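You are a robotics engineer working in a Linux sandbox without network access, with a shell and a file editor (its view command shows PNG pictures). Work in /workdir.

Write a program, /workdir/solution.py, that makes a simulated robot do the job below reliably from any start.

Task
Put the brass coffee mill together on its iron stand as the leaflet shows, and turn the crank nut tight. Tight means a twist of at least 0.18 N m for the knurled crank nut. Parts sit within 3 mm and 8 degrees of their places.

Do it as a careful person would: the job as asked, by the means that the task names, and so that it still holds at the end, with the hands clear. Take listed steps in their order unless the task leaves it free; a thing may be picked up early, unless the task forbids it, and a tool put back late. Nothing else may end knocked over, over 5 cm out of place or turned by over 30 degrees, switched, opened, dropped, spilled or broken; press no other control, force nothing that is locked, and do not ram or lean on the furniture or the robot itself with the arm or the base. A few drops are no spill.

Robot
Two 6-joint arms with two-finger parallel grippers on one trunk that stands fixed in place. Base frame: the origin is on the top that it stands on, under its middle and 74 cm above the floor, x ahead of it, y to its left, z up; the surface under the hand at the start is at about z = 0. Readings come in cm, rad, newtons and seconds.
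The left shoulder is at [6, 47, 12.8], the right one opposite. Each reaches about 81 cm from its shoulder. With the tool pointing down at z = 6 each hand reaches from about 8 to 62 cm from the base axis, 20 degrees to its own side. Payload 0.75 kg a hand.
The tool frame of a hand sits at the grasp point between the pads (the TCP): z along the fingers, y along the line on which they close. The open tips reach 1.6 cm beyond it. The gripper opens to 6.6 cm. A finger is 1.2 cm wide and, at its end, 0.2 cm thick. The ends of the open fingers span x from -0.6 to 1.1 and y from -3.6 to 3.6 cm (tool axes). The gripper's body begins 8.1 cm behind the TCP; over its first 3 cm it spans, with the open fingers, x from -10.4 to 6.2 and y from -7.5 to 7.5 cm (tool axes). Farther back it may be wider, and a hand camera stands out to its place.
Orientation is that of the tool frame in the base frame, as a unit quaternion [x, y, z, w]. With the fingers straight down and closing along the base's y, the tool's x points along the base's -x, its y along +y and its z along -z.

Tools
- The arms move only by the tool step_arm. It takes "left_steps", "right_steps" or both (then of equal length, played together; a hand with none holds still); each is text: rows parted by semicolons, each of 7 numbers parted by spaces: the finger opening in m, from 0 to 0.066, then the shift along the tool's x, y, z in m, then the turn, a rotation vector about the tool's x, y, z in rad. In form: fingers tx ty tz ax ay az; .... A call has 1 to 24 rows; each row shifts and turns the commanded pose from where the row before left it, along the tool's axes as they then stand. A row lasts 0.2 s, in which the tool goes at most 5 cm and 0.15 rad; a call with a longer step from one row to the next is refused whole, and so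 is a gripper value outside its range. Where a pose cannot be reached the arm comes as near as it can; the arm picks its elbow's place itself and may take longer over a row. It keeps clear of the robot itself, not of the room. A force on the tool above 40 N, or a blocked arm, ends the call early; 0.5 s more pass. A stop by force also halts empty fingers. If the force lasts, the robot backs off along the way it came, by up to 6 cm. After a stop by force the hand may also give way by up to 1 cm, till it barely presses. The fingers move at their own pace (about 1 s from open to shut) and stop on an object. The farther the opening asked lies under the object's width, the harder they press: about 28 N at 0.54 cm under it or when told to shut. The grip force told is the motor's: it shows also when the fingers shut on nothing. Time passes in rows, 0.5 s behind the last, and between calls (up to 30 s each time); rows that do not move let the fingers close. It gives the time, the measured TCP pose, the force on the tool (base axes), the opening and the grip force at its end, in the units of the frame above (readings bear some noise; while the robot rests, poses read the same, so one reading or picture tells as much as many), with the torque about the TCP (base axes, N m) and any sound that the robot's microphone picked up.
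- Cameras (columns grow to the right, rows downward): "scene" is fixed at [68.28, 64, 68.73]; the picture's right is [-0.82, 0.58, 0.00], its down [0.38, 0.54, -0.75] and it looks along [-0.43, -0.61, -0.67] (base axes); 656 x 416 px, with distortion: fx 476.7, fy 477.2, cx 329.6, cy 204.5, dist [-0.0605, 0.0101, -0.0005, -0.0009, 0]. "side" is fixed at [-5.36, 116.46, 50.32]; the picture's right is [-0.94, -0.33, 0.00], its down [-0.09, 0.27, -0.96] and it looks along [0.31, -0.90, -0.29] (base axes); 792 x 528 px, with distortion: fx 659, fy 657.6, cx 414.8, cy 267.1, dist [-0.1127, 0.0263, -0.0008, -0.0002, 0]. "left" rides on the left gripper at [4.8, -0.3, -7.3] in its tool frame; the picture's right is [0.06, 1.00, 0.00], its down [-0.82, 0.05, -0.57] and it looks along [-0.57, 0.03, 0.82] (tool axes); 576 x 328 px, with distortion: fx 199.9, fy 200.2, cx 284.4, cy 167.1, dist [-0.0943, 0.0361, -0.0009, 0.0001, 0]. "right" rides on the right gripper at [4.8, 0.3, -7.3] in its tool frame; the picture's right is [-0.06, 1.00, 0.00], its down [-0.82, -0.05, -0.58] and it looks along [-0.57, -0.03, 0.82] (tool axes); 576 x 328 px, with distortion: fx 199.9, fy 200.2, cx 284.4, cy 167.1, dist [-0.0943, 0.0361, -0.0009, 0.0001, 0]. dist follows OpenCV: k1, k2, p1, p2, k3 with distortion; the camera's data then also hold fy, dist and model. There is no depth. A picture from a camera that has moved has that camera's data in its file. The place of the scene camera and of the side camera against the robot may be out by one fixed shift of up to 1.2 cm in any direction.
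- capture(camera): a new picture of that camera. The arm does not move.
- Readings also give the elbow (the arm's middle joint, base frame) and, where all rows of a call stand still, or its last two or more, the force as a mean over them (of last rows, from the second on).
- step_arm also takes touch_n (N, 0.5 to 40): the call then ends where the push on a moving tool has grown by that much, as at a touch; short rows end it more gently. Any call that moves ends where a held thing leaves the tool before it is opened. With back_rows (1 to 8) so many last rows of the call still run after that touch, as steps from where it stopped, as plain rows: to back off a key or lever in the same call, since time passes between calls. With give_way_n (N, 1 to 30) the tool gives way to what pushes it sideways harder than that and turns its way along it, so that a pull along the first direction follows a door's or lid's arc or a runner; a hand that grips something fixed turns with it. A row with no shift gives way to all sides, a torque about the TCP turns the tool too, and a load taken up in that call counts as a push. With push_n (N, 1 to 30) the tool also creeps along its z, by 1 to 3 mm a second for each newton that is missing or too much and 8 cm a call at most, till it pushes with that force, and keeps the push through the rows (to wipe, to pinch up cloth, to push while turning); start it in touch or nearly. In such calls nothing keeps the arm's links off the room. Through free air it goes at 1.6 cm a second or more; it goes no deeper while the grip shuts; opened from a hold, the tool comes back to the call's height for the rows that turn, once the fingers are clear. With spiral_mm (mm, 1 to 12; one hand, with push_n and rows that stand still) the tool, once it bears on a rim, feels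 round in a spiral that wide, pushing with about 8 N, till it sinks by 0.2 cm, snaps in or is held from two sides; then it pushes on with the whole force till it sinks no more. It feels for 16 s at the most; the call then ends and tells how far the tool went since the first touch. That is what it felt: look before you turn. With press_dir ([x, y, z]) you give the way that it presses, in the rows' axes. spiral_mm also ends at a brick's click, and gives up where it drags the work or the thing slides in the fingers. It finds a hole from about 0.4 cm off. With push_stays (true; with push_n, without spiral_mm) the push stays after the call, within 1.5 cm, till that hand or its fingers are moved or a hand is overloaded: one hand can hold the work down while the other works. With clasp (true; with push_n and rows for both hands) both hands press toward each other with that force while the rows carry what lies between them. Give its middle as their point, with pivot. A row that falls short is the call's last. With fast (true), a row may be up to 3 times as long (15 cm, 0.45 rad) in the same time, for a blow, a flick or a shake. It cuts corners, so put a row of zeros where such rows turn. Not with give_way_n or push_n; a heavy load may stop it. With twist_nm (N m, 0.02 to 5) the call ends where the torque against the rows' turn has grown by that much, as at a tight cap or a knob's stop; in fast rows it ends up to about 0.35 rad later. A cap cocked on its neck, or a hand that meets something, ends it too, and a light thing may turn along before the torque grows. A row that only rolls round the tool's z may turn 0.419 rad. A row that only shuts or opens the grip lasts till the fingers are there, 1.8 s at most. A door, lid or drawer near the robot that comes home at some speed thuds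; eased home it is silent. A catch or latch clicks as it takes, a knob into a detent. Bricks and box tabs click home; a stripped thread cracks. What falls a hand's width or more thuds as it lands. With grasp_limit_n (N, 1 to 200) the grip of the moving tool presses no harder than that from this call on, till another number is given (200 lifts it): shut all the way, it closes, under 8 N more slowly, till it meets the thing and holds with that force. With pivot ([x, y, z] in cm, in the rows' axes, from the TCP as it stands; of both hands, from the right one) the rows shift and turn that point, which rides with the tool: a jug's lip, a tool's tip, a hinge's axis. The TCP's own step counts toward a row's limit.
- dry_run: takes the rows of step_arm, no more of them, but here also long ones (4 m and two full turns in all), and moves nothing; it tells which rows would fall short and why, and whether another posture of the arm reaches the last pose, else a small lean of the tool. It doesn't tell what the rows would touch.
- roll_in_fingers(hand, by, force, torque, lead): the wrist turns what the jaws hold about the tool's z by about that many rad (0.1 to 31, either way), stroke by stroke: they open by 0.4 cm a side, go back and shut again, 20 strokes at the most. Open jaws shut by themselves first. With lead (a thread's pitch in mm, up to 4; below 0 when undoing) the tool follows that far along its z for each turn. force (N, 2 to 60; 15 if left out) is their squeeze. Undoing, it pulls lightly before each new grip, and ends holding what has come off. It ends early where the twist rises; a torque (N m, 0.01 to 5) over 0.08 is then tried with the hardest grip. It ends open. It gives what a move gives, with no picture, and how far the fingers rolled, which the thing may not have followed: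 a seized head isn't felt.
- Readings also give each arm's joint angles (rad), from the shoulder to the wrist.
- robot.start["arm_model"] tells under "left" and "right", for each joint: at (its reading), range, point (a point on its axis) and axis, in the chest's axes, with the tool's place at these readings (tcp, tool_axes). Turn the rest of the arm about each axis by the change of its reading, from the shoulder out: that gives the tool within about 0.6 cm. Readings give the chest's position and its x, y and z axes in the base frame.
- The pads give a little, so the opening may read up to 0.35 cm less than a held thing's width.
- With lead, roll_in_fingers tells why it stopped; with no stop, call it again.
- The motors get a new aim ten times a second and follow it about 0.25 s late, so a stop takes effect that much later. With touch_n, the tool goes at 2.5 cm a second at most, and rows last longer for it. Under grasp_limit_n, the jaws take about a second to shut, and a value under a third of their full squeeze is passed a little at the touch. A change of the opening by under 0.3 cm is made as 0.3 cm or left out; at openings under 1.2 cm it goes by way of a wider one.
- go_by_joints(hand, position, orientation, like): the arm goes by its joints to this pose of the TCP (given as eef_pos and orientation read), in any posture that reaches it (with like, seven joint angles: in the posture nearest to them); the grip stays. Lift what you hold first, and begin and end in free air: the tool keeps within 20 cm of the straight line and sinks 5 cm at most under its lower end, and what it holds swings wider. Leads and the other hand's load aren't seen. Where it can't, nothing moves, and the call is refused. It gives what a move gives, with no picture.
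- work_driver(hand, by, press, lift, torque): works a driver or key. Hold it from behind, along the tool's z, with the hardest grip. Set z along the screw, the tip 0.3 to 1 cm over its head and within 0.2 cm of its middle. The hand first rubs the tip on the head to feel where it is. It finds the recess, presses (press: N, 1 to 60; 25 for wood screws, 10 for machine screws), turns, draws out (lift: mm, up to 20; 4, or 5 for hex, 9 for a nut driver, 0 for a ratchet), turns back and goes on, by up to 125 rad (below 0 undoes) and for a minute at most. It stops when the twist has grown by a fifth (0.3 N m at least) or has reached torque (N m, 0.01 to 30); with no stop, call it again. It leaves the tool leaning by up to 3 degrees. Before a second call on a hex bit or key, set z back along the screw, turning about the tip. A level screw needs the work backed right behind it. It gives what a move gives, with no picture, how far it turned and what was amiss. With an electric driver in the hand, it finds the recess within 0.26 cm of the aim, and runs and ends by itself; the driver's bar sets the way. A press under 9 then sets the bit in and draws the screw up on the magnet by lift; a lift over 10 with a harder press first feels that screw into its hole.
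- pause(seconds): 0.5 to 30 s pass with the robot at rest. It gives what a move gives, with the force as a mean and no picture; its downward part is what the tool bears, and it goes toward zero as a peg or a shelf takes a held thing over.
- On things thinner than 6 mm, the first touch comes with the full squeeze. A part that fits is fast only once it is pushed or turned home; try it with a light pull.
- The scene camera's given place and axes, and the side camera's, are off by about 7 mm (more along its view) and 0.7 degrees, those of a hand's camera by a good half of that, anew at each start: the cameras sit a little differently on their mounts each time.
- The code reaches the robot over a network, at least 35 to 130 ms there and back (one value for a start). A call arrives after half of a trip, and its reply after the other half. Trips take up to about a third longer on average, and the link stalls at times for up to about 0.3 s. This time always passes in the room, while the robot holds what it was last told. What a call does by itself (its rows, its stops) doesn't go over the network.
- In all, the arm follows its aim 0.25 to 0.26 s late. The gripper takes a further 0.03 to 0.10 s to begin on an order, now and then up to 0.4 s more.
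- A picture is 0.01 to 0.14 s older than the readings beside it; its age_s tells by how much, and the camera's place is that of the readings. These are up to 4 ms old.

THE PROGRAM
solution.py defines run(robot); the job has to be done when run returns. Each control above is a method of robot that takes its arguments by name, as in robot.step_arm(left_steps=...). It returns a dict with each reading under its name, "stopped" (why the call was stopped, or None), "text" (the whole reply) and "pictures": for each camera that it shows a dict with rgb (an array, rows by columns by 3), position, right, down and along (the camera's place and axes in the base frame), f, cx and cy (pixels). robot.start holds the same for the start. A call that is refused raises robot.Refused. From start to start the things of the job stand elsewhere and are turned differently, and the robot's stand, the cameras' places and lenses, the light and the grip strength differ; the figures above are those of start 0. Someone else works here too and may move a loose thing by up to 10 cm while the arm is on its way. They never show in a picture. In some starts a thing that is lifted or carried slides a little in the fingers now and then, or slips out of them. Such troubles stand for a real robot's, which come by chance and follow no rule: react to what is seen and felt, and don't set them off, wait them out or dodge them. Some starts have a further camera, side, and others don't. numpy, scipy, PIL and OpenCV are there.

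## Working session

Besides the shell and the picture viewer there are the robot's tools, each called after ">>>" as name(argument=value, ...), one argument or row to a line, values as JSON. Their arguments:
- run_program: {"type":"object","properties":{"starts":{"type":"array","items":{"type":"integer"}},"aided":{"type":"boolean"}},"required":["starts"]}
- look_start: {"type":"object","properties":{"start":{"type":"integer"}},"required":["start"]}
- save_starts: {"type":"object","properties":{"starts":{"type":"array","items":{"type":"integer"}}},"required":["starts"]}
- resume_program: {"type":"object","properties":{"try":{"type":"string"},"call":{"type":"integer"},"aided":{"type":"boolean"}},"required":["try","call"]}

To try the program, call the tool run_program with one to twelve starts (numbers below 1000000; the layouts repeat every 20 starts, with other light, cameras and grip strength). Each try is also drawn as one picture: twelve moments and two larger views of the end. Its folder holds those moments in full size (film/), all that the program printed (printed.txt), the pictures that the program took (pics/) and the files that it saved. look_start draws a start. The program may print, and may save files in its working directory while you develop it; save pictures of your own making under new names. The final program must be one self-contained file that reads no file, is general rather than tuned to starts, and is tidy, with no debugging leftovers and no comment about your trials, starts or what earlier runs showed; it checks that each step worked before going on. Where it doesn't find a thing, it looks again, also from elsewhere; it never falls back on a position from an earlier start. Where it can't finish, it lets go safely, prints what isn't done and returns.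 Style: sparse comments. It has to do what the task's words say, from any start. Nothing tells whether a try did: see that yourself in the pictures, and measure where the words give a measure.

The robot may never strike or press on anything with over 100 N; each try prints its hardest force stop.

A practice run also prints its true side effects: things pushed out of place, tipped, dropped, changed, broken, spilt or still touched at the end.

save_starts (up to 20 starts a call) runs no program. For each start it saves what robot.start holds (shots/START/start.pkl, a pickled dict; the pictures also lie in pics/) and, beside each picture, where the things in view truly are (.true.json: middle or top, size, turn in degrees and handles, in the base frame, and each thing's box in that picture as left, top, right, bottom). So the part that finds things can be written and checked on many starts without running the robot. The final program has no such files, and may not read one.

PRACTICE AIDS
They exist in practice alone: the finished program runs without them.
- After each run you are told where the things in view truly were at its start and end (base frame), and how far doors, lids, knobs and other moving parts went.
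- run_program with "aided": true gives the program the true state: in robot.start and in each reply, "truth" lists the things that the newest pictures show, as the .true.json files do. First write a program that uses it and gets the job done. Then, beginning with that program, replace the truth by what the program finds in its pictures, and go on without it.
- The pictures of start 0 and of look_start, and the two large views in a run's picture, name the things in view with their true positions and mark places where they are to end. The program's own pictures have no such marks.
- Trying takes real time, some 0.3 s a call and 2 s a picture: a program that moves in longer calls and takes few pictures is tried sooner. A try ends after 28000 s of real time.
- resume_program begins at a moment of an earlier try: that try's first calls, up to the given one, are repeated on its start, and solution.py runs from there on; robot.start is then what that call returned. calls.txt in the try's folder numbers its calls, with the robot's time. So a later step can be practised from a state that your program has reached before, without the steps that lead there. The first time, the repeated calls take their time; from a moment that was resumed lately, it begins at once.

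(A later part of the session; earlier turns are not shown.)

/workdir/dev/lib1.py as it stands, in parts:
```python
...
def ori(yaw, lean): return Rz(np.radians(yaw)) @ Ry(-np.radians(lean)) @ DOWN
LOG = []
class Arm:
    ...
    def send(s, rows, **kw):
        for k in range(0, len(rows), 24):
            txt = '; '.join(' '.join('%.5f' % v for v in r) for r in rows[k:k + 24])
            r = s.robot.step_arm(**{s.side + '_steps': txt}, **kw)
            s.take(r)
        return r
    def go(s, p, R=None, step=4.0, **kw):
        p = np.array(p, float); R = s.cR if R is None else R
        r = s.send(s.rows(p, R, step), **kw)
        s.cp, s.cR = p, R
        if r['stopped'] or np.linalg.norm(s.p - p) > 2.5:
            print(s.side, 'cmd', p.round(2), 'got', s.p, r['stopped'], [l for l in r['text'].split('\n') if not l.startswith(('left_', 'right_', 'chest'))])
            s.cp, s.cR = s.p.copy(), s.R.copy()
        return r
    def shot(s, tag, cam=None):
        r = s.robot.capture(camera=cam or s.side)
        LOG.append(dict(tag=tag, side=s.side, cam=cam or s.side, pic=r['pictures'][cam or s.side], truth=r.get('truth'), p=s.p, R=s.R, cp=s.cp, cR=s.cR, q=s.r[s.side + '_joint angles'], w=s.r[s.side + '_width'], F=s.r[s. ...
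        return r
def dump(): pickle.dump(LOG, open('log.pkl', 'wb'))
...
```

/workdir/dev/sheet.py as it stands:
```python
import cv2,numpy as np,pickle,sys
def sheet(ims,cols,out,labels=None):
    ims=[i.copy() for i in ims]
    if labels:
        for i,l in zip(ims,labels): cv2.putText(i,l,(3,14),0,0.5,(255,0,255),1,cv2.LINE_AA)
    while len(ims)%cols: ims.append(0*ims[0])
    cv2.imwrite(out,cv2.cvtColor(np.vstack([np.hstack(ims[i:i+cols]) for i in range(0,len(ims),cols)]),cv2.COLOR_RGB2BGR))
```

View /workdir/pics/a0.png

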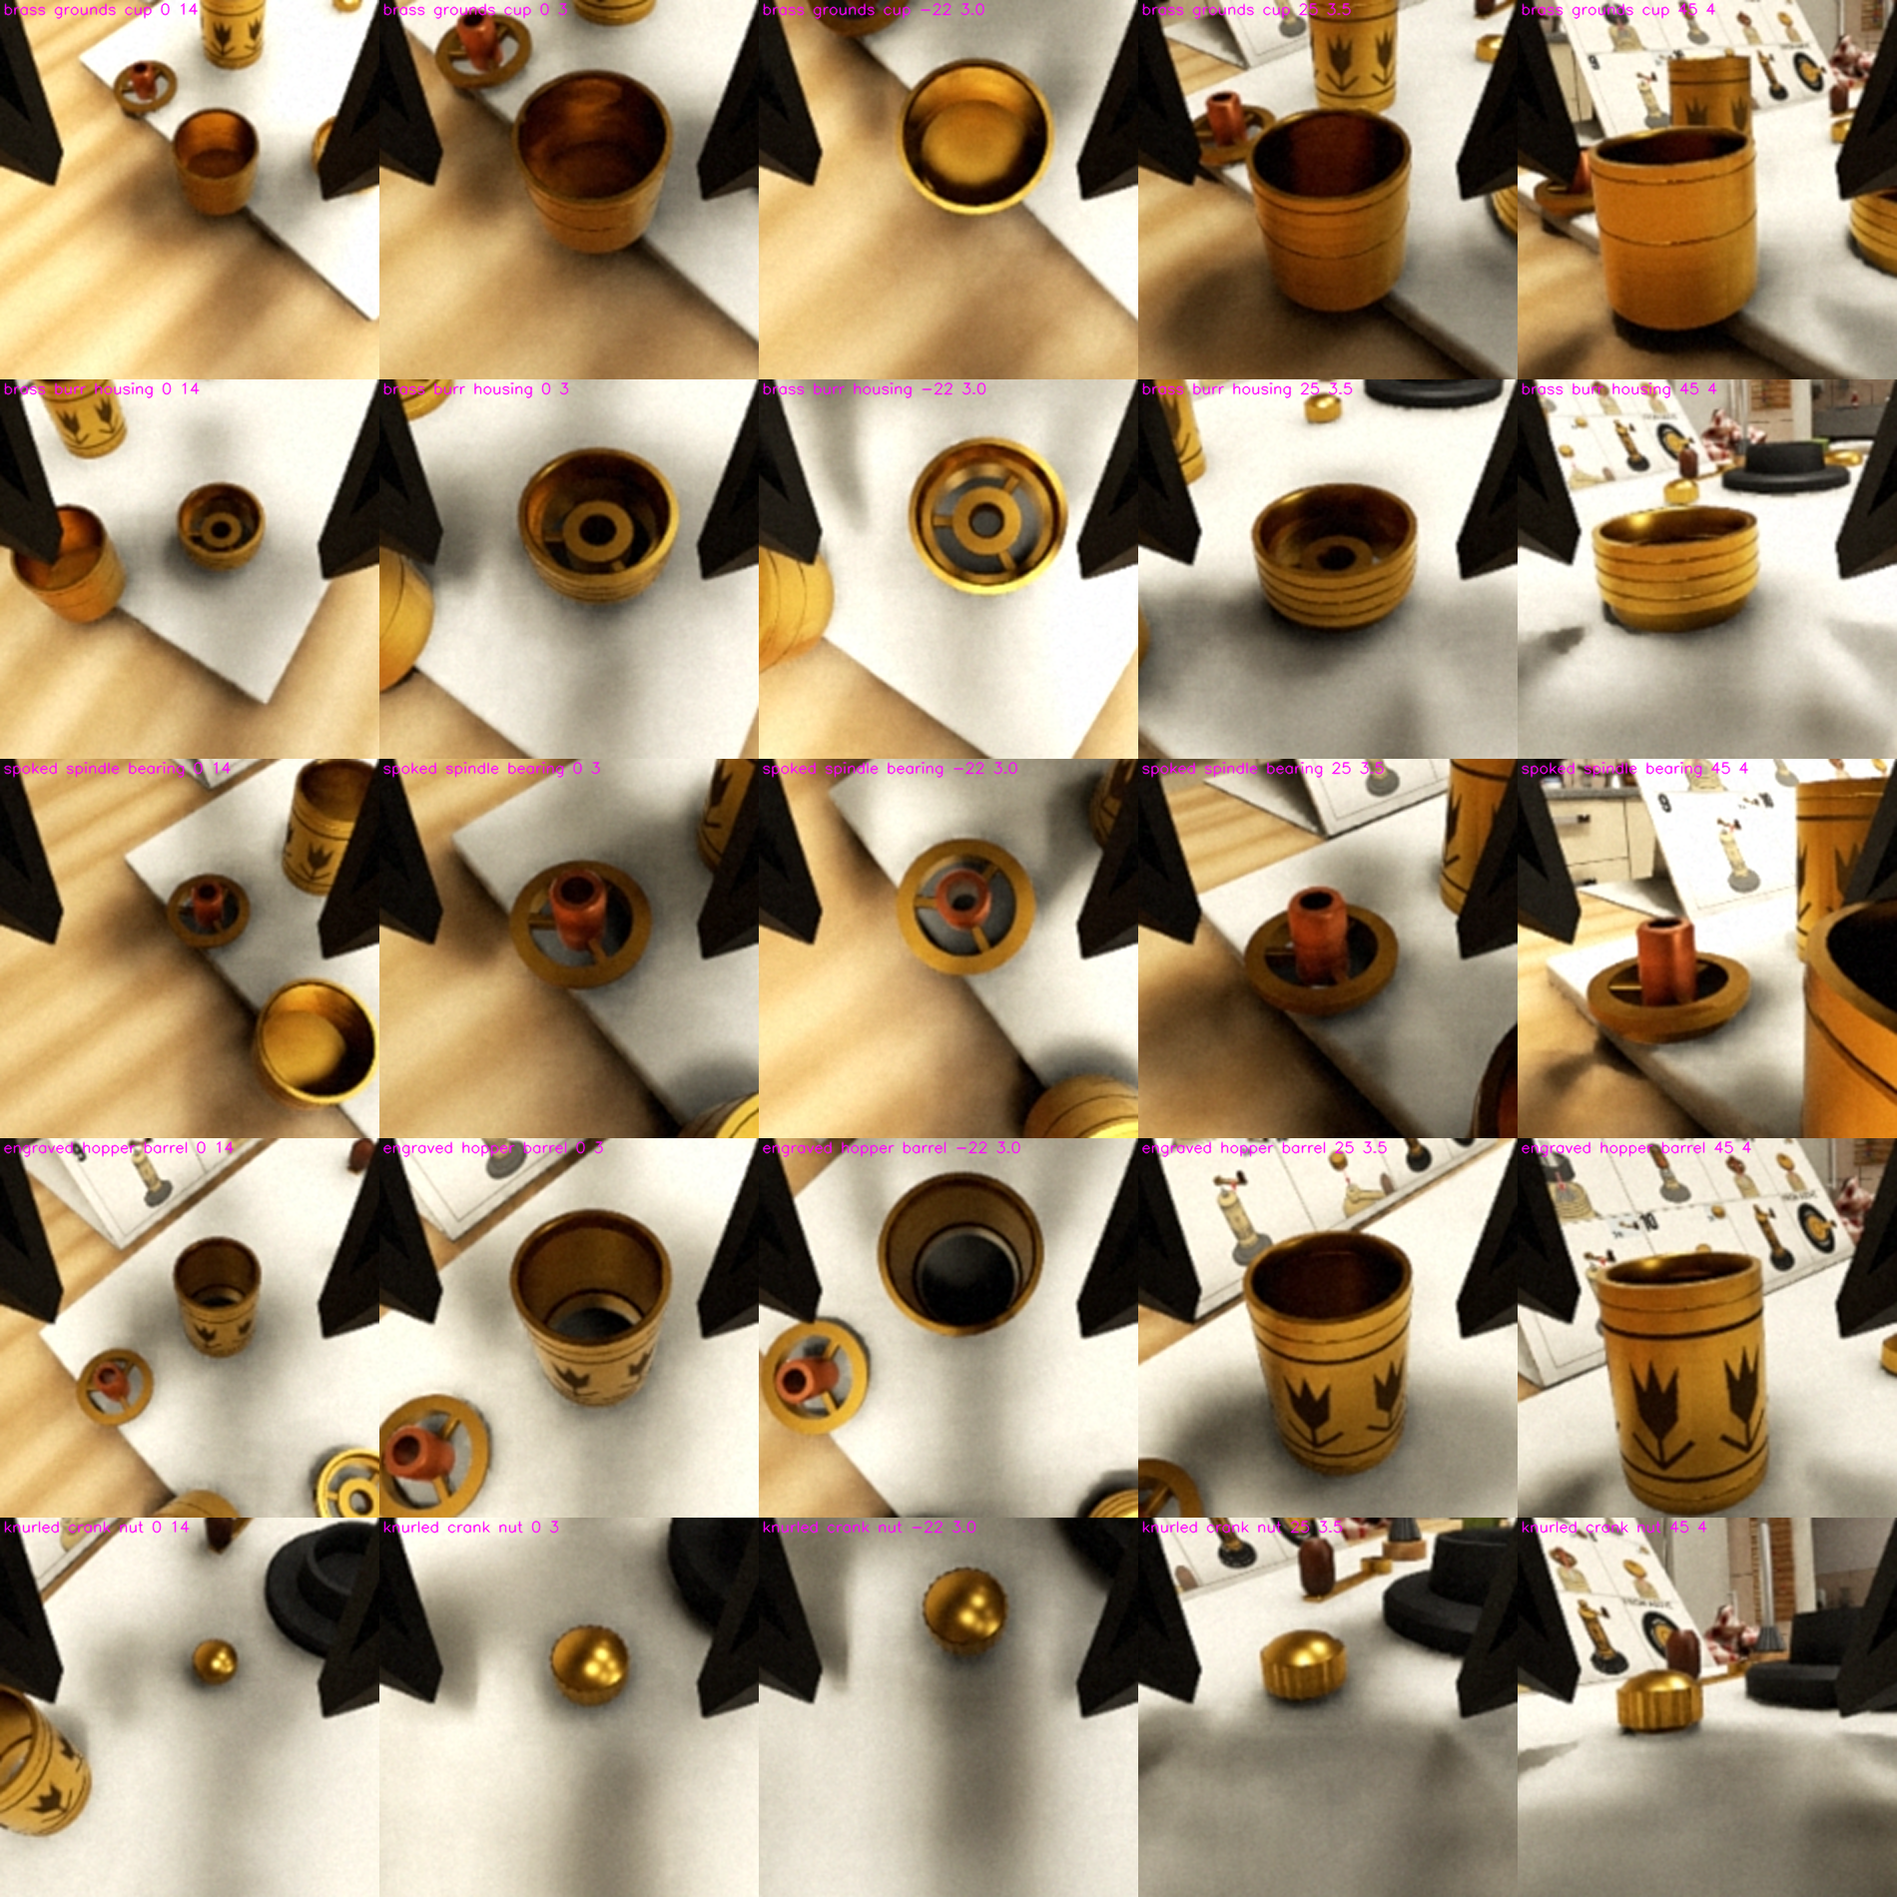

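View /workdir/pics/a1.png

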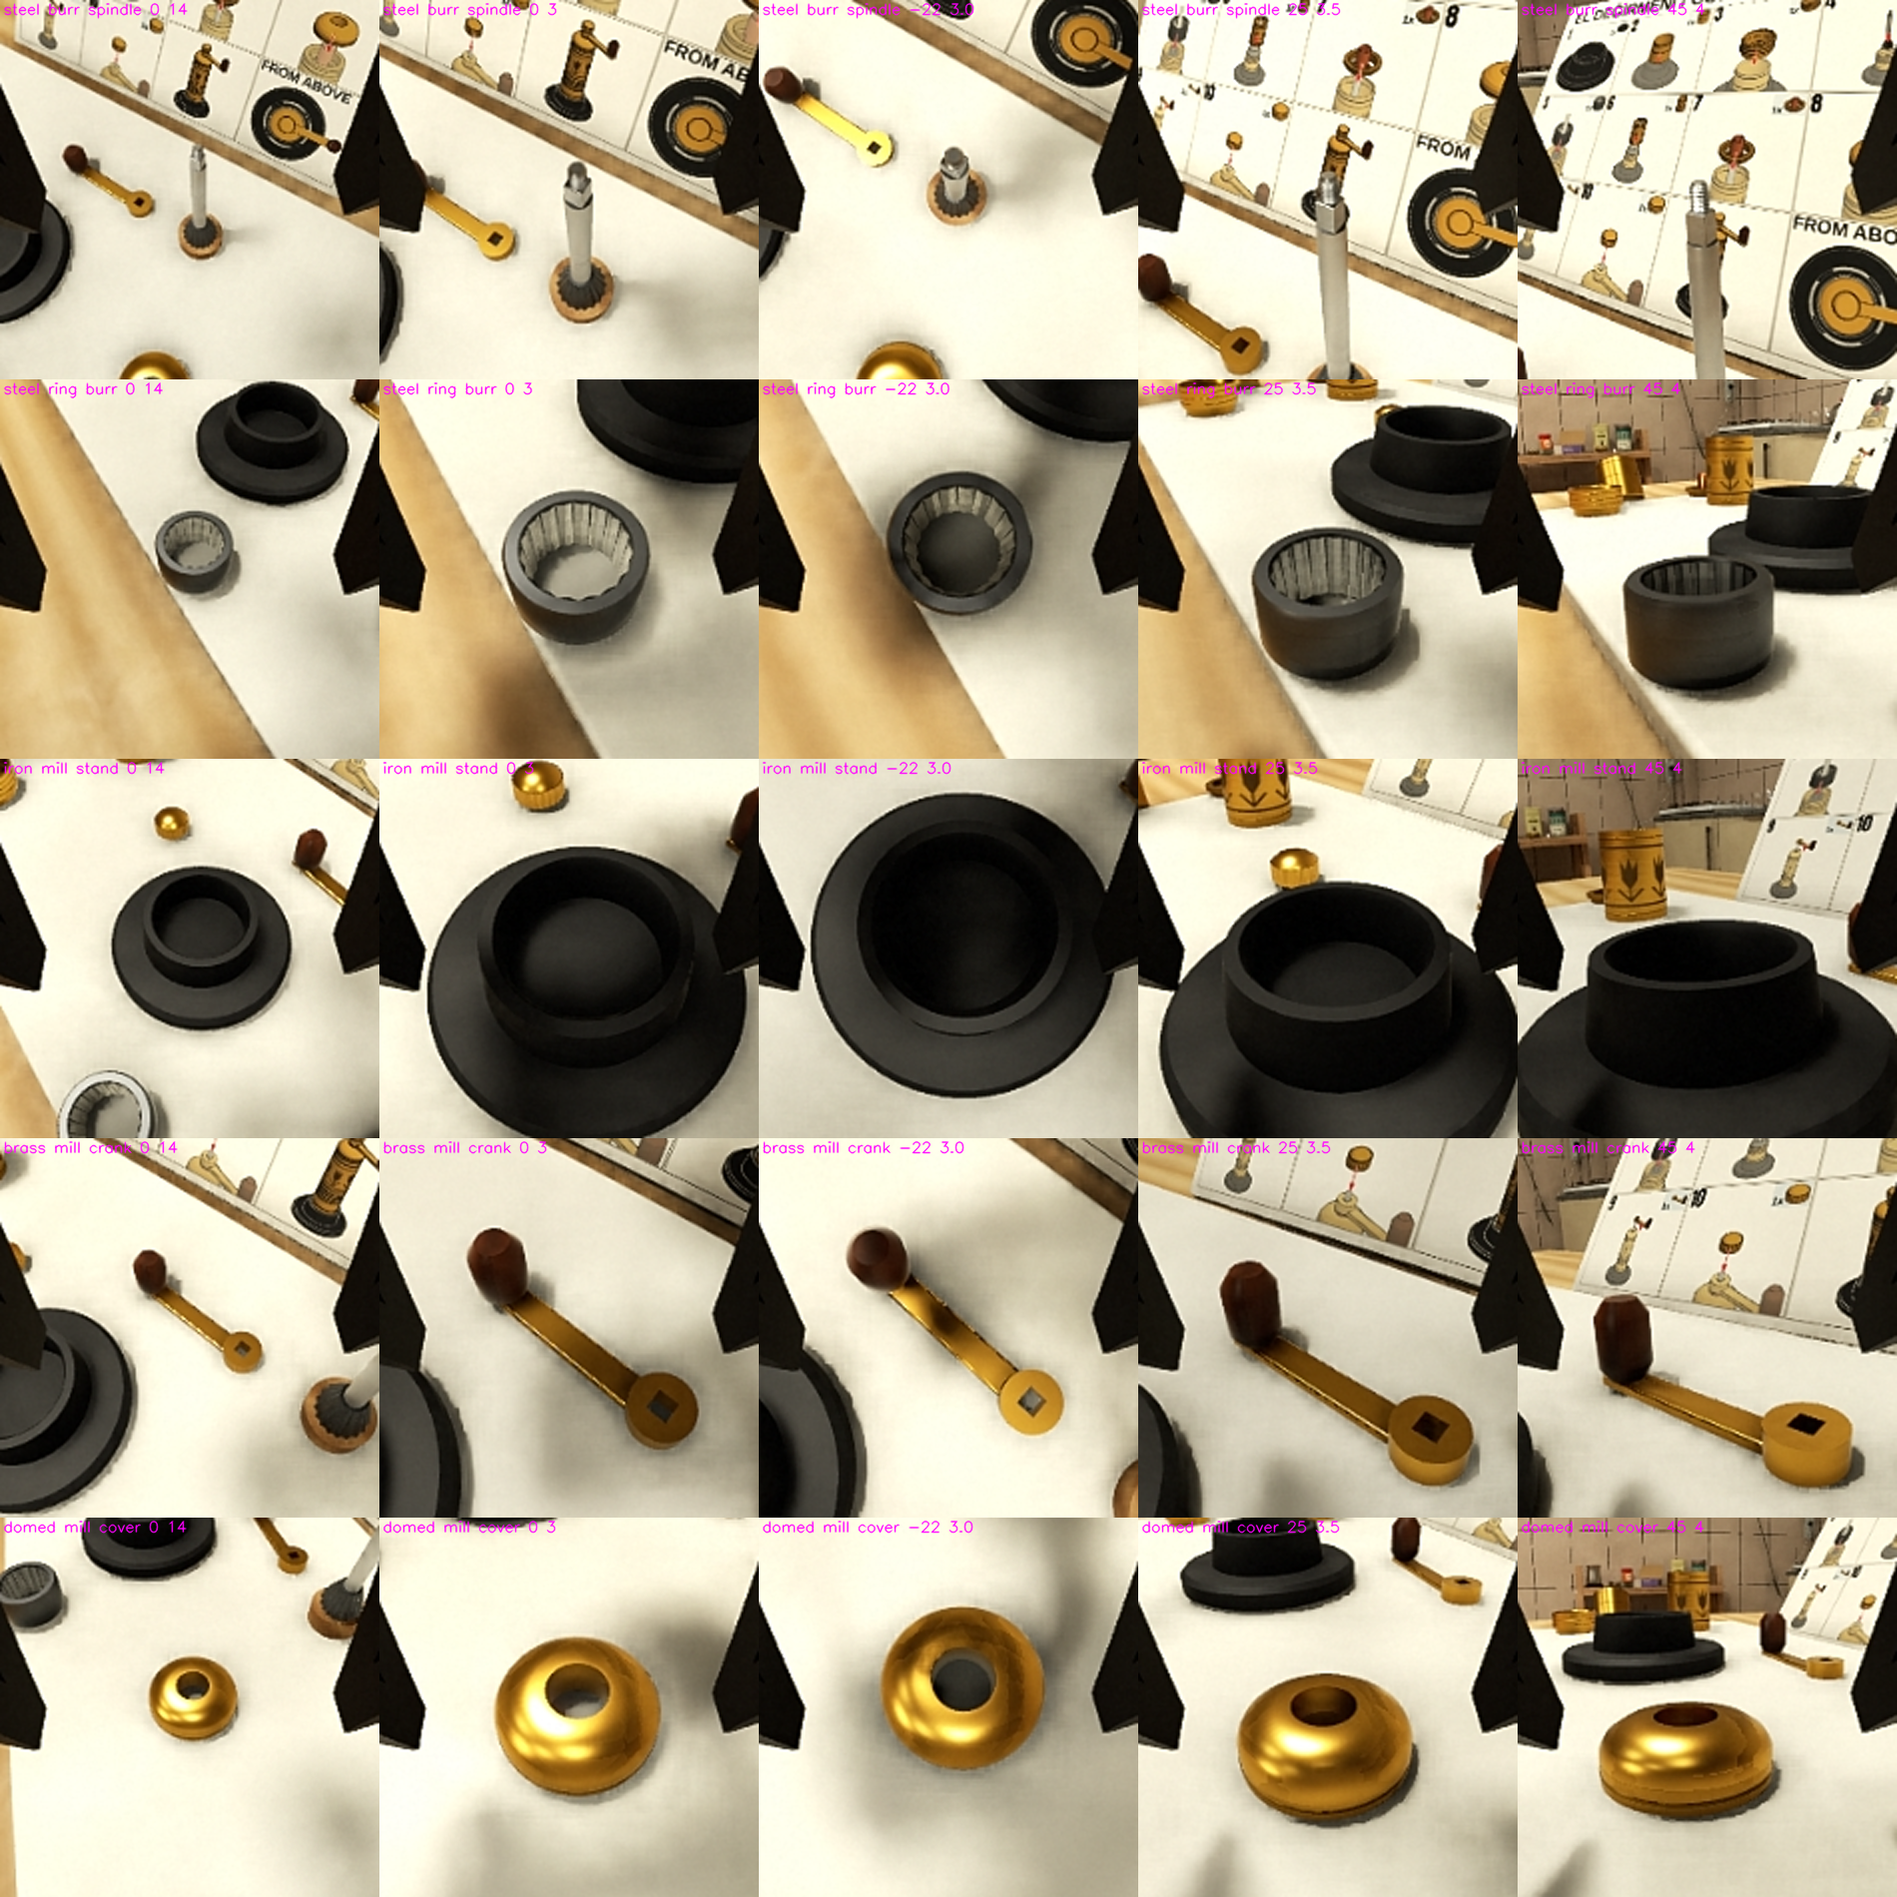

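```bash
cd /workdir; cat > dev/vis0.py <<'EOF'
import numpy as np, cv2
from scipy.spatial.transform import Rotation as Rot

def rotv(v): return cv2.Rodrigues(np.asarray(v, float))[0]
def unit(v): return v / np.linalg.norm(v, axis=-1, keepdims=True)

class View:
    def __init__(s, pic):
        s.rgb = pic['rgb']
        s.p = np.array(pic['position'], float)
        u, _, vt = np.linalg.svd(np.column_stack([pic['right'], pic['down'], pic['along']]))
        s.R = u @ vt
        s.f = np.array([pic['f'], pic.get('fy', pic['f'])]); s.c = np.array([pic['cx'], pic['cy']])
        s.k = np.array(pic.get('dist', np.zeros(5)), float)
        s.img = s.rgb.astype(np.float32)
    def project(s, P):
        q = (P - s.p) @ s.R
        z = np.maximum(q[..., 2], 1e-3)
        x, y = q[..., 0] / z, q[..., 1] / z
        r2 = np.minimum(x * x + y * y, 6.0)
        k1, k2, p1, p2, k3 = s.k
        g = 1 + r2 * (k1 + r2 * (k2 + r2 * k3))
        return np.stack([x * g + 2 * p1 * x * y + p2 * (r2 + 2 * x * x), y * g + p1 * (r2 + 2 * y * y) + 2 * p2 * x * y], -1) * s.f + s.c
    def ray(s, uv):
        K = np.array([[s.f[0], 0, s.c[0]], [0, s.f[1], s.c[1]], [0, 0, 1]])
        n = cv2.undistortPointsIter(np.array(uv, float).reshape(-1, 1, 2), K, s.k, None, None, (3, 30, 1e-8)).reshape(-1, 2)
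        return unit(np.c_[n, np.ones(len(n))]) @ s.R.T
    def at(s, uv, img=None):
        uv = uv.astype(np.float32)
        return cv2.remap(s.img if img is None else img, uv[..., 0], uv[..., 1], cv2.INTER_LINEAR, borderMode=cv2.BORDER_REPLICATE)

class Lathe:
    def __init__(s, pts):
        s.v = np.array(pts, float)
        s.a, s.b = s.v, np.roll(s.v, -1, 0)
        d = s.b - s.a
        s.n = unit(np.c_[d[:, 1], -d[:, 0]])
        s.real = (s.a[:, 0] > 0) | (s.b[:, 0] > 0)
    def hits(s, c, D):
        """Ray parameters (rays x faces) at which c + t D meets the faces; inf where it does not."""
        a, b, n = s.a[s.real], s.b[s.real], s.n[s.real]
        w = (n * a).sum(1)
        u0, u1 = w - n[:, 1] * c[2], -n[:, 1] * D[:, 2:3]
        nr2 = n[:, 0] ** 2
        A = nr2 * (D[:, :2] ** 2).sum(1)[:, None] - u1 * u1
        B = nr2 * (D[:, :2] @ c[:2])[:, None] - u0 * u1
        C = nr2 * (c[:2] @ c[:2]) - u0 * u0
        disc = B * B - A * C
        root = np.sqrt(np.maximum(disc, 0))
        out = np.full(A.shape, np.inf)
        e = b - a
        with np.errstate(all='ignore'):
            for sg in (1, -1):
                t = (-B + sg * root) / A
                r = np.hypot(c[0] + t * D[:, :1], c[1] + t * D[:, 1:2]); z = c[2] + t * D[:, 2:3]
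                k = ((r - a[:, 0]) * e[:, 0] + (z - a[:, 1]) * e[:, 1]) / (e * e).sum(1)
                ok = (disc > -1e-6) & (k >= 0) & (k <= 1) & (t > 0) & (np.abs(r * n[:, 0] + z * n[:, 1] - w) < 1e-3)
                out = np.where(ok & (t < out), t, out)
        return out
    def edges(s, c, ds):
        """Points, tangents and tags of outlines and creases as seen from c."""
        P, T, G = [], [], []
        rho, pc = np.hypot(c[0], c[1]), np.arctan2(c[1], c[0])
        for k, (r, z) in enumerate(s.v):
            n1, n2 = s.n[k - 1], s.n[k]
            if r > 0:
                ph = pc + np.linspace(0, 2 * np.pi, max(12, int(2 * np.pi * r / ds)), endpoint=False)
                h = rho * np.cos(ph - pc) - r
                f1, f2 = n1[0] * h + n1[1] * (c[2] - z) > 0, n2[0] * h + n2[1] * (c[2] - z) > 0
                convex = n1[0] * n2[1] - n1[1] * n2[0] > 0
                sil = (f1 != f2) & convex
                m = sil | (f1 & f2 & (n1 @ n2 < 0.8))
                ph = ph[m]
                P.append(np.c_[r * np.cos(ph), r * np.sin(ph), np.full(len(ph), z)])
                T.append(np.c_[-np.sin(ph), np.cos(ph), 0 * ph]); G.append(np.c_[np.full(len(ph), k), 0 * ph, sil[m]])
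            if n2[0] > 0.02 and rho > 1e-6:
                cs = (r - n2[1] * (c[2] - z) / n2[0]) / rho
                if abs(cs) < 1:
                    e = s.b[k] - s.a[k]
                    m = max(1, int(round(np.linalg.norm(e) / ds)))
                    f = (np.arange(m) + .5) / m
                    for ph in (pc + np.arccos(cs), pc - np.arccos(cs)):
                        d = np.array([np.cos(ph), np.sin(ph)])
                        P.append(np.c_[np.outer(r + f * e[0], d), z + f * e[1]])
                        T.append(np.tile(unit(np.r_[e[0] * d, e[1]]), (m, 1))); G.append(np.c_[np.full(m, k), f, np.ones(m)])
        P, T, G = np.vstack(P), np.vstack(T), np.vstack(G)
        D = P - c
        L = np.linalg.norm(D, axis=1)
        t = s.hits(c, D / L[:, None])
        vis = t.min(1) > L - 0.12
        outer = ~((t > L[:, None] + 0.25) & np.isfinite(t)).any(1) & (G[:, 2] > 0)
        G[:, 2] += outer
        return P[vis], T[vis], G[vis]

def frame(axis):
    z = unit(np.asarray(axis, float)); k = np.cross([0, 0, 1], z); n = np.linalg.norm(k)
    return rotv(k / n * np.arctan2(n, z[2])) if n > 1e-9 else np.eye(3)

STEP = 0.5
def profiles(view, uv, nrm, L):
    s = np.arange(-L - 1, L + 1.01, STEP)
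    tan = nrm[:, ::-1] * [1, -1]
    I = sum(view.at(uv[:, None] + nrm[:, None] * s[None, :, None] + k * tan[:, None]) for k in (-1, 0, 1)) / 3
    g = np.linalg.norm(I[:, 3:-1] - I[:, 1:-3], axis=2)
    lum = I[:, 2:-2].mean(2)
    return g / (np.sqrt(lum + 10) / 10)

def fit(view, body, R, t, sig, Ls=(8, 4, 2), mask=None, rng=np.random.default_rng(0), nrand=3000):
    """sig: prior sd (3 shifts, 3 turns)."""
    R0, t0 = R, t
    sig = np.array(sig, float); acc = np.zeros(6)
    for it, L in enumerate(Ls):
        c = R.T @ (view.p - t)
        P, T, G = body.edges(c, 2.5 * np.linalg.norm(c) / view.f[0])
        W = P @ R.T + t
        uv = view.project(W)
        tan = unit(view.project(W + 0.01 * T @ R.T) - uv); nrm = tan[:, ::-1] * [1, -1]
        h, w = view.rgb.shape[:2]
        ok = (uv[:, 0] > 2) & (uv[:, 0] < w - 3) & (uv[:, 1] > 2) & (uv[:, 1] < h - 3)
        if mask is not None: ok &= view.at(uv[None], mask)[0] < 0.5
        W, uv, nrm, G, P = W[ok], uv[ok], nrm[ok], G[ok], P[ok]
        if len(W) < 10: return None
        Jt = np.stack([((view.project(W + 0.01 * e) - uv) * nrm).sum(1) / 0.01 for e in np.eye(3)], 1)
        J = np.c_[Jt, np.cross(W - t, Jt)]
        g = profiles(view, uv, nrm, L)
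        lik = g / (g + 15)
        wt = np.array([0.5, 0.8, 1.0])[G[:, 2].astype(int)]
        d = np.zeros(6)
        n = g.shape[1]
        if L > 2.5:
            sp = sig.copy()
            for rnd in range(4):
                Hs = d + rng.normal(size=(nrand, 6)) * sp * 0.55 ** rnd; Hs[0] = d
                k = np.clip(np.rint((Hs @ J.T + L) / STEP).astype(int), 0, n - 1)
                sm = cv2.GaussianBlur(lik, (0, 1), max(0.3, 3 - rnd)) if rnd < 3 else lik
                sc = (sm[np.arange(len(W)), k] * wt).sum(1) / wt.sum() - 0.004 * (((Hs + acc) / sig) ** 2).sum(1)
                d = Hs[sc.argmax()]
        peak = (g[:, 1:-1] > g[:, :-2]) & (g[:, 1:-1] >= g[:, 2:])
        off = np.where(peak, 0.5 * (g[:, :-2] - g[:, 2:]) / np.minimum(g[:, :-2] - 2 * g[:, 1:-1] + g[:, 2:], -1e-6), 0)
        pos = (np.arange(1, n - 1) + off) * STEP - L
        for sd in (1.5, 1.0, 0.7, 0.7, 0.5, 0.5):
            e = pos - (J @ d)[:, None]
            p = peak * lik[:, 1:-1] ** 2 * np.exp(-0.5 * (e / sd) ** 2)
            ps = p.sum(1) + 1e-9
            y = (p * pos).sum(1) / ps
            ww = wt * ps / (ps + 0.08)
            H = (J * ww[:, None]).T @ J / 1.0 + np.diag(1 / sig ** 2)
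            d = np.linalg.solve(H, J.T @ (ww * y) / 1.0 - acc / sig ** 2)
        acc += d
        t = t + d[:3]; R = rotv(d[3:]) @ R
    return dict(R=R, t=t, H=H, score=ww.sum() / wt.sum(), uv=uv + nrm * (J @ d)[:, None], ww=ww / wt, res=y - J @ d, J=J, G=G, nrm=nrm, P=P, W=W)

def overlay(view, fits, centre, half=60, zoom=4):
    cx, cy = np.rint(centre).astype(int)
    im = cv2.getRectSubPix(view.rgb, (2 * half + 1, 2 * half + 1), (float(cx), float(cy)))
    im = cv2.resize(im, None, fx=zoom, fy=zoom, interpolation=cv2.INTER_CUBIC)
    for f in fits:
        if f is None: continue
        for (u, v), w in zip(f['uv'], f['ww']):
            cv2.circle(im, (int(((u - cx + half + .5) * zoom - .5) * 16), int(((v - cy + half + .5) * zoom - .5) * 16)), 14, (0, 255, 0) if w > 0.5 else (0, 100, 255), -1, cv2.LINE_AA, 4)
    return np.ascontiguousarray(im[::-1, ::-1])
EOF
cat > dev/prof.py <<'EOF'
PROF = dict(
 stand=[(0,0),(5.5,0),(5.5,0.8),(5.1,1.2),(3.4,1.5),(3.2,3.6),(2.75,3.6),(2.6,3.4),(2.6,1.3),(0,1.3)],
 cup=[(0,0),(2.35,0),(2.55,0.2),(2.55,4.8),(2.3,4.8),(2.3,0.3),(0,0.3)],
 housing=[(1.85,0),(2.1,0),(2.25,0.2),(2.25,0.6),(2.55,0.6),(2.55,2.6),(2.3,2.6),(2.3,1.2),(1.85,1.2)],
 ring=[(1.5,0),(2.05,0),(2.2,0.15),(2.2,2.25),(2.05,2.4),(1.75,2.4)],
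 barrel=[(2.3,0),(2.55,0),(2.55,7),(2.3,7)],
 bearing=[(1.85,0),(2.1,0),(2.25,0.2),(2.25,0.5),(2.55,0.5),(2.55,0.9),(1.85,0.9)],
 cover=[(1.0,0),(2.55,0),(2.55,0.5),(2.3,1.0),(1.8,1.4),(1.0,1.7)],
 nut=[(0,0),(1.3,0),(1.3,1.1),(0.9,1.55),(0.45,1.75),(0,1.8)],
 spindle=[(0,0),(0.5,0),(0.5,1),(1.4,1),(1.4,1.2),(0.7,2.8),(0.5,2.8),(0.5,12),(0.3,12),(0.3,13.7),(0,13.7)],
)
NAMES = dict(stand='iron mill stand', cup='brass grounds cup', housing='brass burr housing', spindle='steel burr spindle', ring='steel ring burr', barrel='engraved hopper barrel', bearing='spoked spindle bearing', cover='domed mill cover', crank='brass mill crank', nut='knurled crank nut')
SHORT = {v: k for k, v in NAMES.items()}
EOF
cat > dev/t1.py <<'EOF'
import sys; sys.path.insert(0,'dev')
from sheet import *
from vis0 import *
from prof import *
L=pickle.load(open('runs/005_start7/log.pkl','rb'))
print(L[0]['truth'][:2])
ims=[];lab=[]
for l in L:
    n=SHORT[' '.join(l['tag'].split()[:-2])]
    if n in('crank','spindle'): continue
    T={SHORT.get(t['name']):t for t in l['truth']}
    v=View(l['pic'])
    t0=np.array(T[n]['centre']); t0[2]=T[n]['foot_top_z'][0]
    b=Lathe(PROF[n])
    best=None
    for k in range(6):
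        f=fit(v,b,np.eye(3),t0+(k>0)*np.random.randn(3)*.5,[.6,.6,.6,.06,.06,1e-3],Ls=(20,8,4,2,2))
        if f and (best is None or f['score']>best['score']): best=f
    f=best
    print(l['tag'],l['side'],(f['t']-t0).round(2),np.degrees(Rot.from_matrix(f['R']).as_rotvec()).round(1),'%.2f'%f['score'])
    ims.append(overlay(v,[f],v.project(f['t']+[0,0,PROF[n][-1][1]*0+max(p[1] for p in PROF[n])/2]),half=(75 if n=='stand' else 75),zoom=2.5)); lab.append(l['tag'])
sheet(ims[:20],5,'pics/a0.png',lab); sheet(ims[20:],5,'pics/a1.png',lab[20:])
EOF
time python3 dev/t1.py
```

```text
[{'name': 'iron mill stand', 'centre': [34.0, -8.0, 3.0], 'size': [11.0, 11.0, 3.6], 'yaw': -90.0, 'tilt': 0, 'foot_top_z': [1.2, 4.8]}, {'name': 'brass grounds cup', 'centre': [34.5, 21.9, 3.6], 'size': [5.1, 5.1, 4.8], 'yaw': -81.0, 'tilt': 0, 'foot_top_z': [1.2, 6.0]}]
brass grounds cup 0 14 left [-0.25 -1.79  0.21] [-4.6  1.  -0. ] 0.67
brass grounds cup 0 3 left [-0.11 -1.17  0.38] [-4.8  1.5  0.3] 0.70
brass grounds cup -22 3.0 left [-0.22 -1.05  0.04] [-1.7  0.   0. ] 0.81
brass grounds cup 25 3.5 left [ 0.07 -0.55  0.76] [-5.2  2.6 -0.1] 0.69
brass grounds cup 45 4 left [0.33 0.43 1.01] [-4.4  3.1 -0.1] 0.69
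brass burr housing 0 14 left [-0.29 -1.81  0.17] [-4.   0.1  0. ] 0.66
brass burr housing 0 3 left [-0.17 -1.18  0.32] [-5.6  0.7 -0. ] 0.67
brass burr housing -22 3.0 left [-0.26 -1.03 -0.51] [-0.8 -2.2  0. ] 0.66
brass burr housing 25 3.5 left [ 0.13 -0.43  0.84] [-4.5  3.3  0. ] 0.66
brass burr housing 45 4 left [0.86 0.45 1.06] [-4.7  3.6 -0.1] 0.66
spoked spindle bearing 0 14 left [ 0.04 -1.27  0.6 ] [-3.3  1.4 -0. ] 0.74
spoked spindle bearing 0 3 left [ 0.14 -0.86  0.41] [-5.3  0.7 -0.4] 0.71
spoked spindle bearing -22 3.0 left [ 0.04 -0.91  0.13] [-4.5  1.1 -0.4] 0.79
spoked spindle bearing 25 3.5 left [ 0.44 -0.18  0.79] [-6.3  1.1  0.1] 0.69
spoked spindle bearing 45 4 left [0.71 0.8  1.03] [-5.7  1.7  0.1] 0.69
engraved hopper barrel 0 14 left [-0.19 -1.86  0.27] [-4.2  2.  -0.1] 0.68
engraved hopper barrel 0 3 left [-0.13 -1.32  0.39] [-4.8  1.8  0.1] 0.79
engraved hopper barrel -22 3.0 left [ 0.75 -1.42  0.83] [-4.3 -0.8  0. ] 0.81
engraved hopper barrel 25 3.5 left [ 0.04 -0.78  0.8 ] [-5.3  2.5  0.1] 0.76
engraved hopper barrel 45 4 left [0.4  0.01 1.05] [-5.5  3.8 -0.1] 0.78
knurled crank nut 0 14 left [-0.2  -1.39  0.4 ] [0.  0.2 0. ] 0.81
knurled crank nut 0 3 left [-0.01 -1.04  0.4 ] [-4.7  3.2  0.1] 0.82
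knurled crank nut -22 3.0 left [ 1.45 -2.48 -0.44] [-1.7 -1.6 -0. ] 0.51
knurled crank nut 25 3.5 left [ 0.82 -0.01  0.98] [-5.4  1.1  0.1] 0.68
knurled crank nut 45 4 left [ 0.74 -0.79  1.13] [6.8 3.3 0.1] 0.46
steel ring burr 0 14 right [ 0.38 -1.12  0.19] [-2.4  0.5 -0.1] 0.82
steel ring burr 0 3 right [ 0.06 -0.84  0.62] [-0.7 -0.5 -0. ] 0.76
steel ring burr -22 3.0 right [ 0.32 -0.66  0.84] [-1.9 -1.  -0.1] 0.78
steel ring burr 25 3.5 right [-0.27 -0.89  0.17] [-1.  -0.3 -0. ] 0.75
steel ring burr 45 4 right [-0.62 -0.8  -0.23] [-1.   0.6 -0. ] 0.72
iron mill stand 0 14 right [ 0.14 -1.24  0.63] [-0.4 -1.8 -0. ] 0.82
iron mill stand 0 3 right [-0.11 -0.91  0.86] [-0.8 -1.1  0. ] 0.71
iron mill stand -22 3.0 right [ 0.14 -0.7   1.28] [-1.8 -1.3  0. ] 0.75
iron mill stand 25 3.5 right [-0.45 -0.85  0.18] [-0.7 -0.   0. ] 0.66
iron mill stand 45 4 right [-0.81 -0.68 -0.26] [-0.8  1.   0. ] 0.60
domed mill cover 0 14 right [ 0.01 -1.45  0.9 ] [-0.7  1.4  0. ] 0.85
domed mill cover 0 3 right [-0.02 -1.    1.07] [-0.5  0.9 -0. ] 0.78
domed mill cover -22 3.0 right [ 0.33 -0.7   1.43] [-1.7  0.8  0. ] 0.76
domed mill cover 25 3.5 right [-0.48 -0.89  0.59] [-3.5  1.6  0.1] 0.77
domed mill cover 45 4 right [-0.66 -0.55  0.21] [ 3.   1.7 -0. ] 0.74
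real	0m25.551s
user	0m45.970s
sys	0m0.902s
```

View /workdir/pics/a0.png

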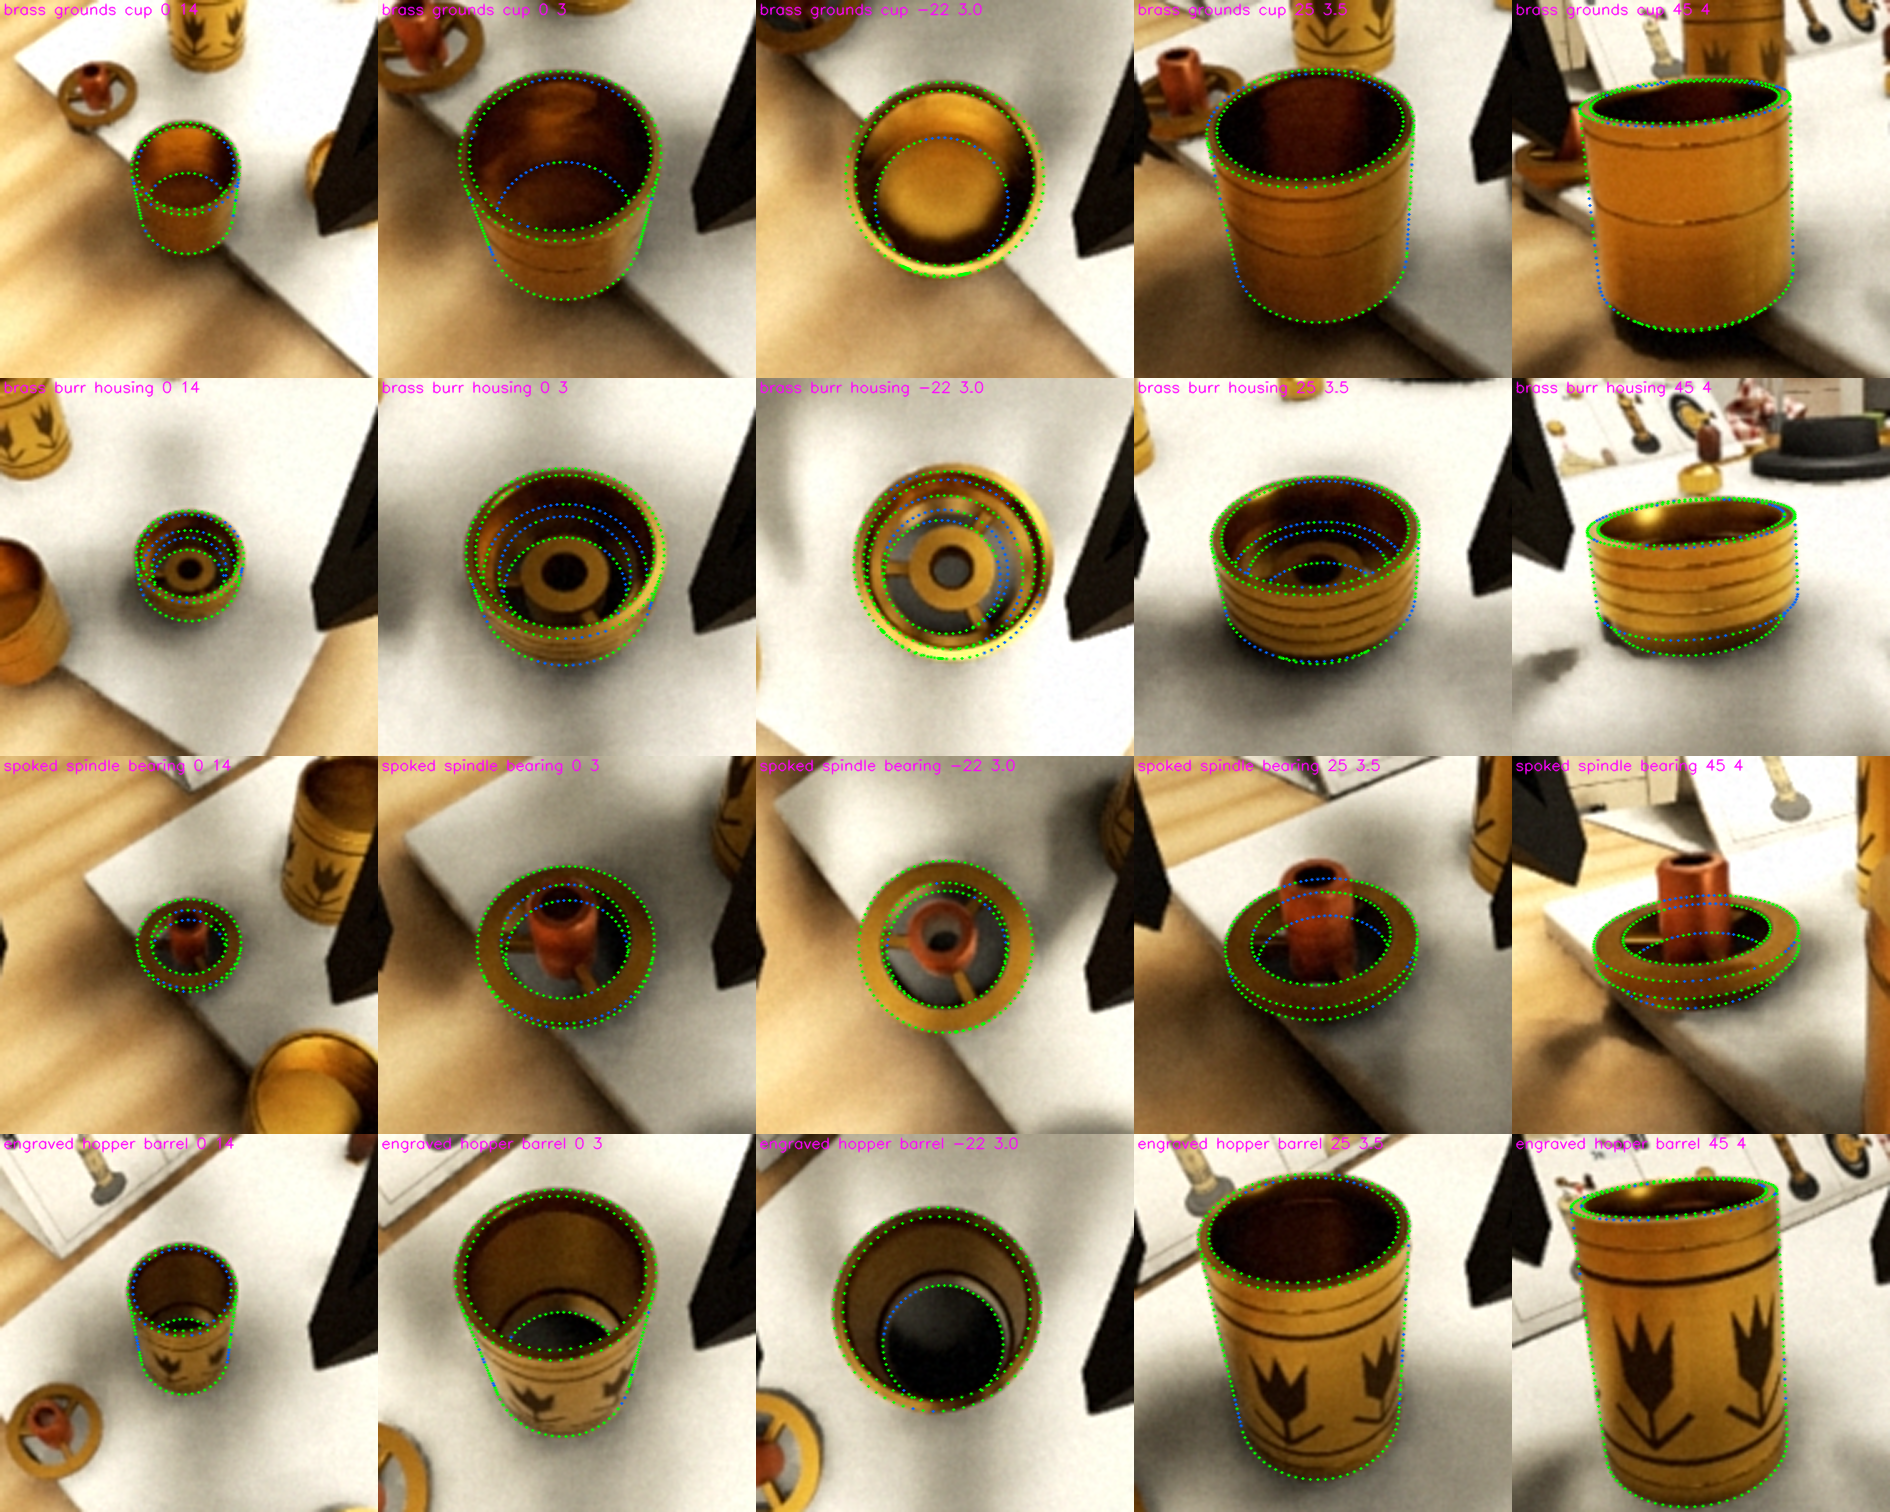

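```bash
cd /workdir; cat dev/lib1.py > solution.py; cat >> solution.py <<'EOF'

def extra(r): return [l for l in r['text'].split('\n') if not l.startswith(('left', 'right', 'chest'))]
def run(robot):
    L, R = Arm(robot, 'left'), Arm(robot, 'right')
    R.go([25, -30, 26], ori(40, 0))
    L.go([32, 3, 14], ori(-50, 20))
    for w in (0.066, 0.05, 0.04, 0.025, 0.012, 0.0, 0.066):
        L.open = w
        r = L.send([[w, 0, 0, 0, 0, 0, 0]]); print(w, r['left_width'], r['left_grip_force'], r['t'])
        L.shot('fingers %g' % w)
    np.set_printoptions(suppress=True, linewidth=200)
    for ax in range(3):
        out = []
        for d in [0.15] * 6 + [-0.15] * 8 + [0.15] * 2:
            p = L.cp.copy(); p[ax] += d
            r = L.go(p); out.append(np.r_[L.cp - [32, 3, 14], L.p - [32, 3, 14], r['left_contact_force']])
        print('axis', ax); print(np.array(out).round(2))
    for k in range(3):
        L.go(L.cp + [2, 2, 2] * np.random.randn(3).clip(-1, 1)); L.go([32, 3, 14]); print('before dither', L.p, L.r['left_contact_force'])
        rows = []; last = np.zeros(3); n = 16
        for i in range(n + 1):
            a = 0.8 * (1 - i / n); ph = i * np.pi / 2
            cur = a * np.array([np.cos(ph), np.sin(ph), np.cos(ph + 2.3)])
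            rows.append([L.open, *((cur - last) / 100), 0, 0, 0]); last = cur
        r = L.send(rows); print('after dither', L.p, r['left_contact_force'])
    L.go([32, 3, 10], ori(-50, 10)); L.open = 0.0; L.send([[0, 0, 0, 0, 0, 0, 0]])
    for tn in (1, 2, 4, 8):
        L.go([36, 3, 7], ori(-50, 10)); print('start', L.p, L.r['left_contact_force'])
        r = L.send(L.rows(np.array([36, 3, 1.0]), L.cR, step=0.3), touch_n=tn)
        print('touch', tn, L.p, r['stopped'], r['left_contact_force'], extra(r))
        r = L.send([[L.open, 0, 0, 0, 0, 0, 0]] * 2); print('   still', L.p, r['left_contact_force'])
        L.cp, L.cR = L.p.copy(), L.R.copy()
        L.go(L.cp + [0, 0, 4]); print('   up 4', L.cp, L.p)
    r = L.send([[L.open, 0, 0, 0, 0, 0, 0]] * 20, push_n=5); print('push', L.p, r['stopped'], r['left_contact_force'], extra(r))
    L.cp, L.cR = L.p.copy(), L.R.copy()
    L.go(L.cp + [0, 0, 4]); print('   up 4', L.cp, L.p)
    L.open = 0.066
    L.go([22, 20, 25], ori(-50, 0))
    R.go([24, -8, 24], ori(90, 0))
    for yaw in (90, 45, 0):
        R.go([24, -8, 24], ori(yaw, 0))
        L.go([22, 14, 30], ori(-90, 55))
        L.shot('gripper %d' % yaw)
        LOG[-1]['other'] = (R.p, R.R)
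    print(robot.dry_run(left_steps='0.05 0 0 0.5 0 0 0')['text'])
    dump()
EOF
```

```text
(no output)
```

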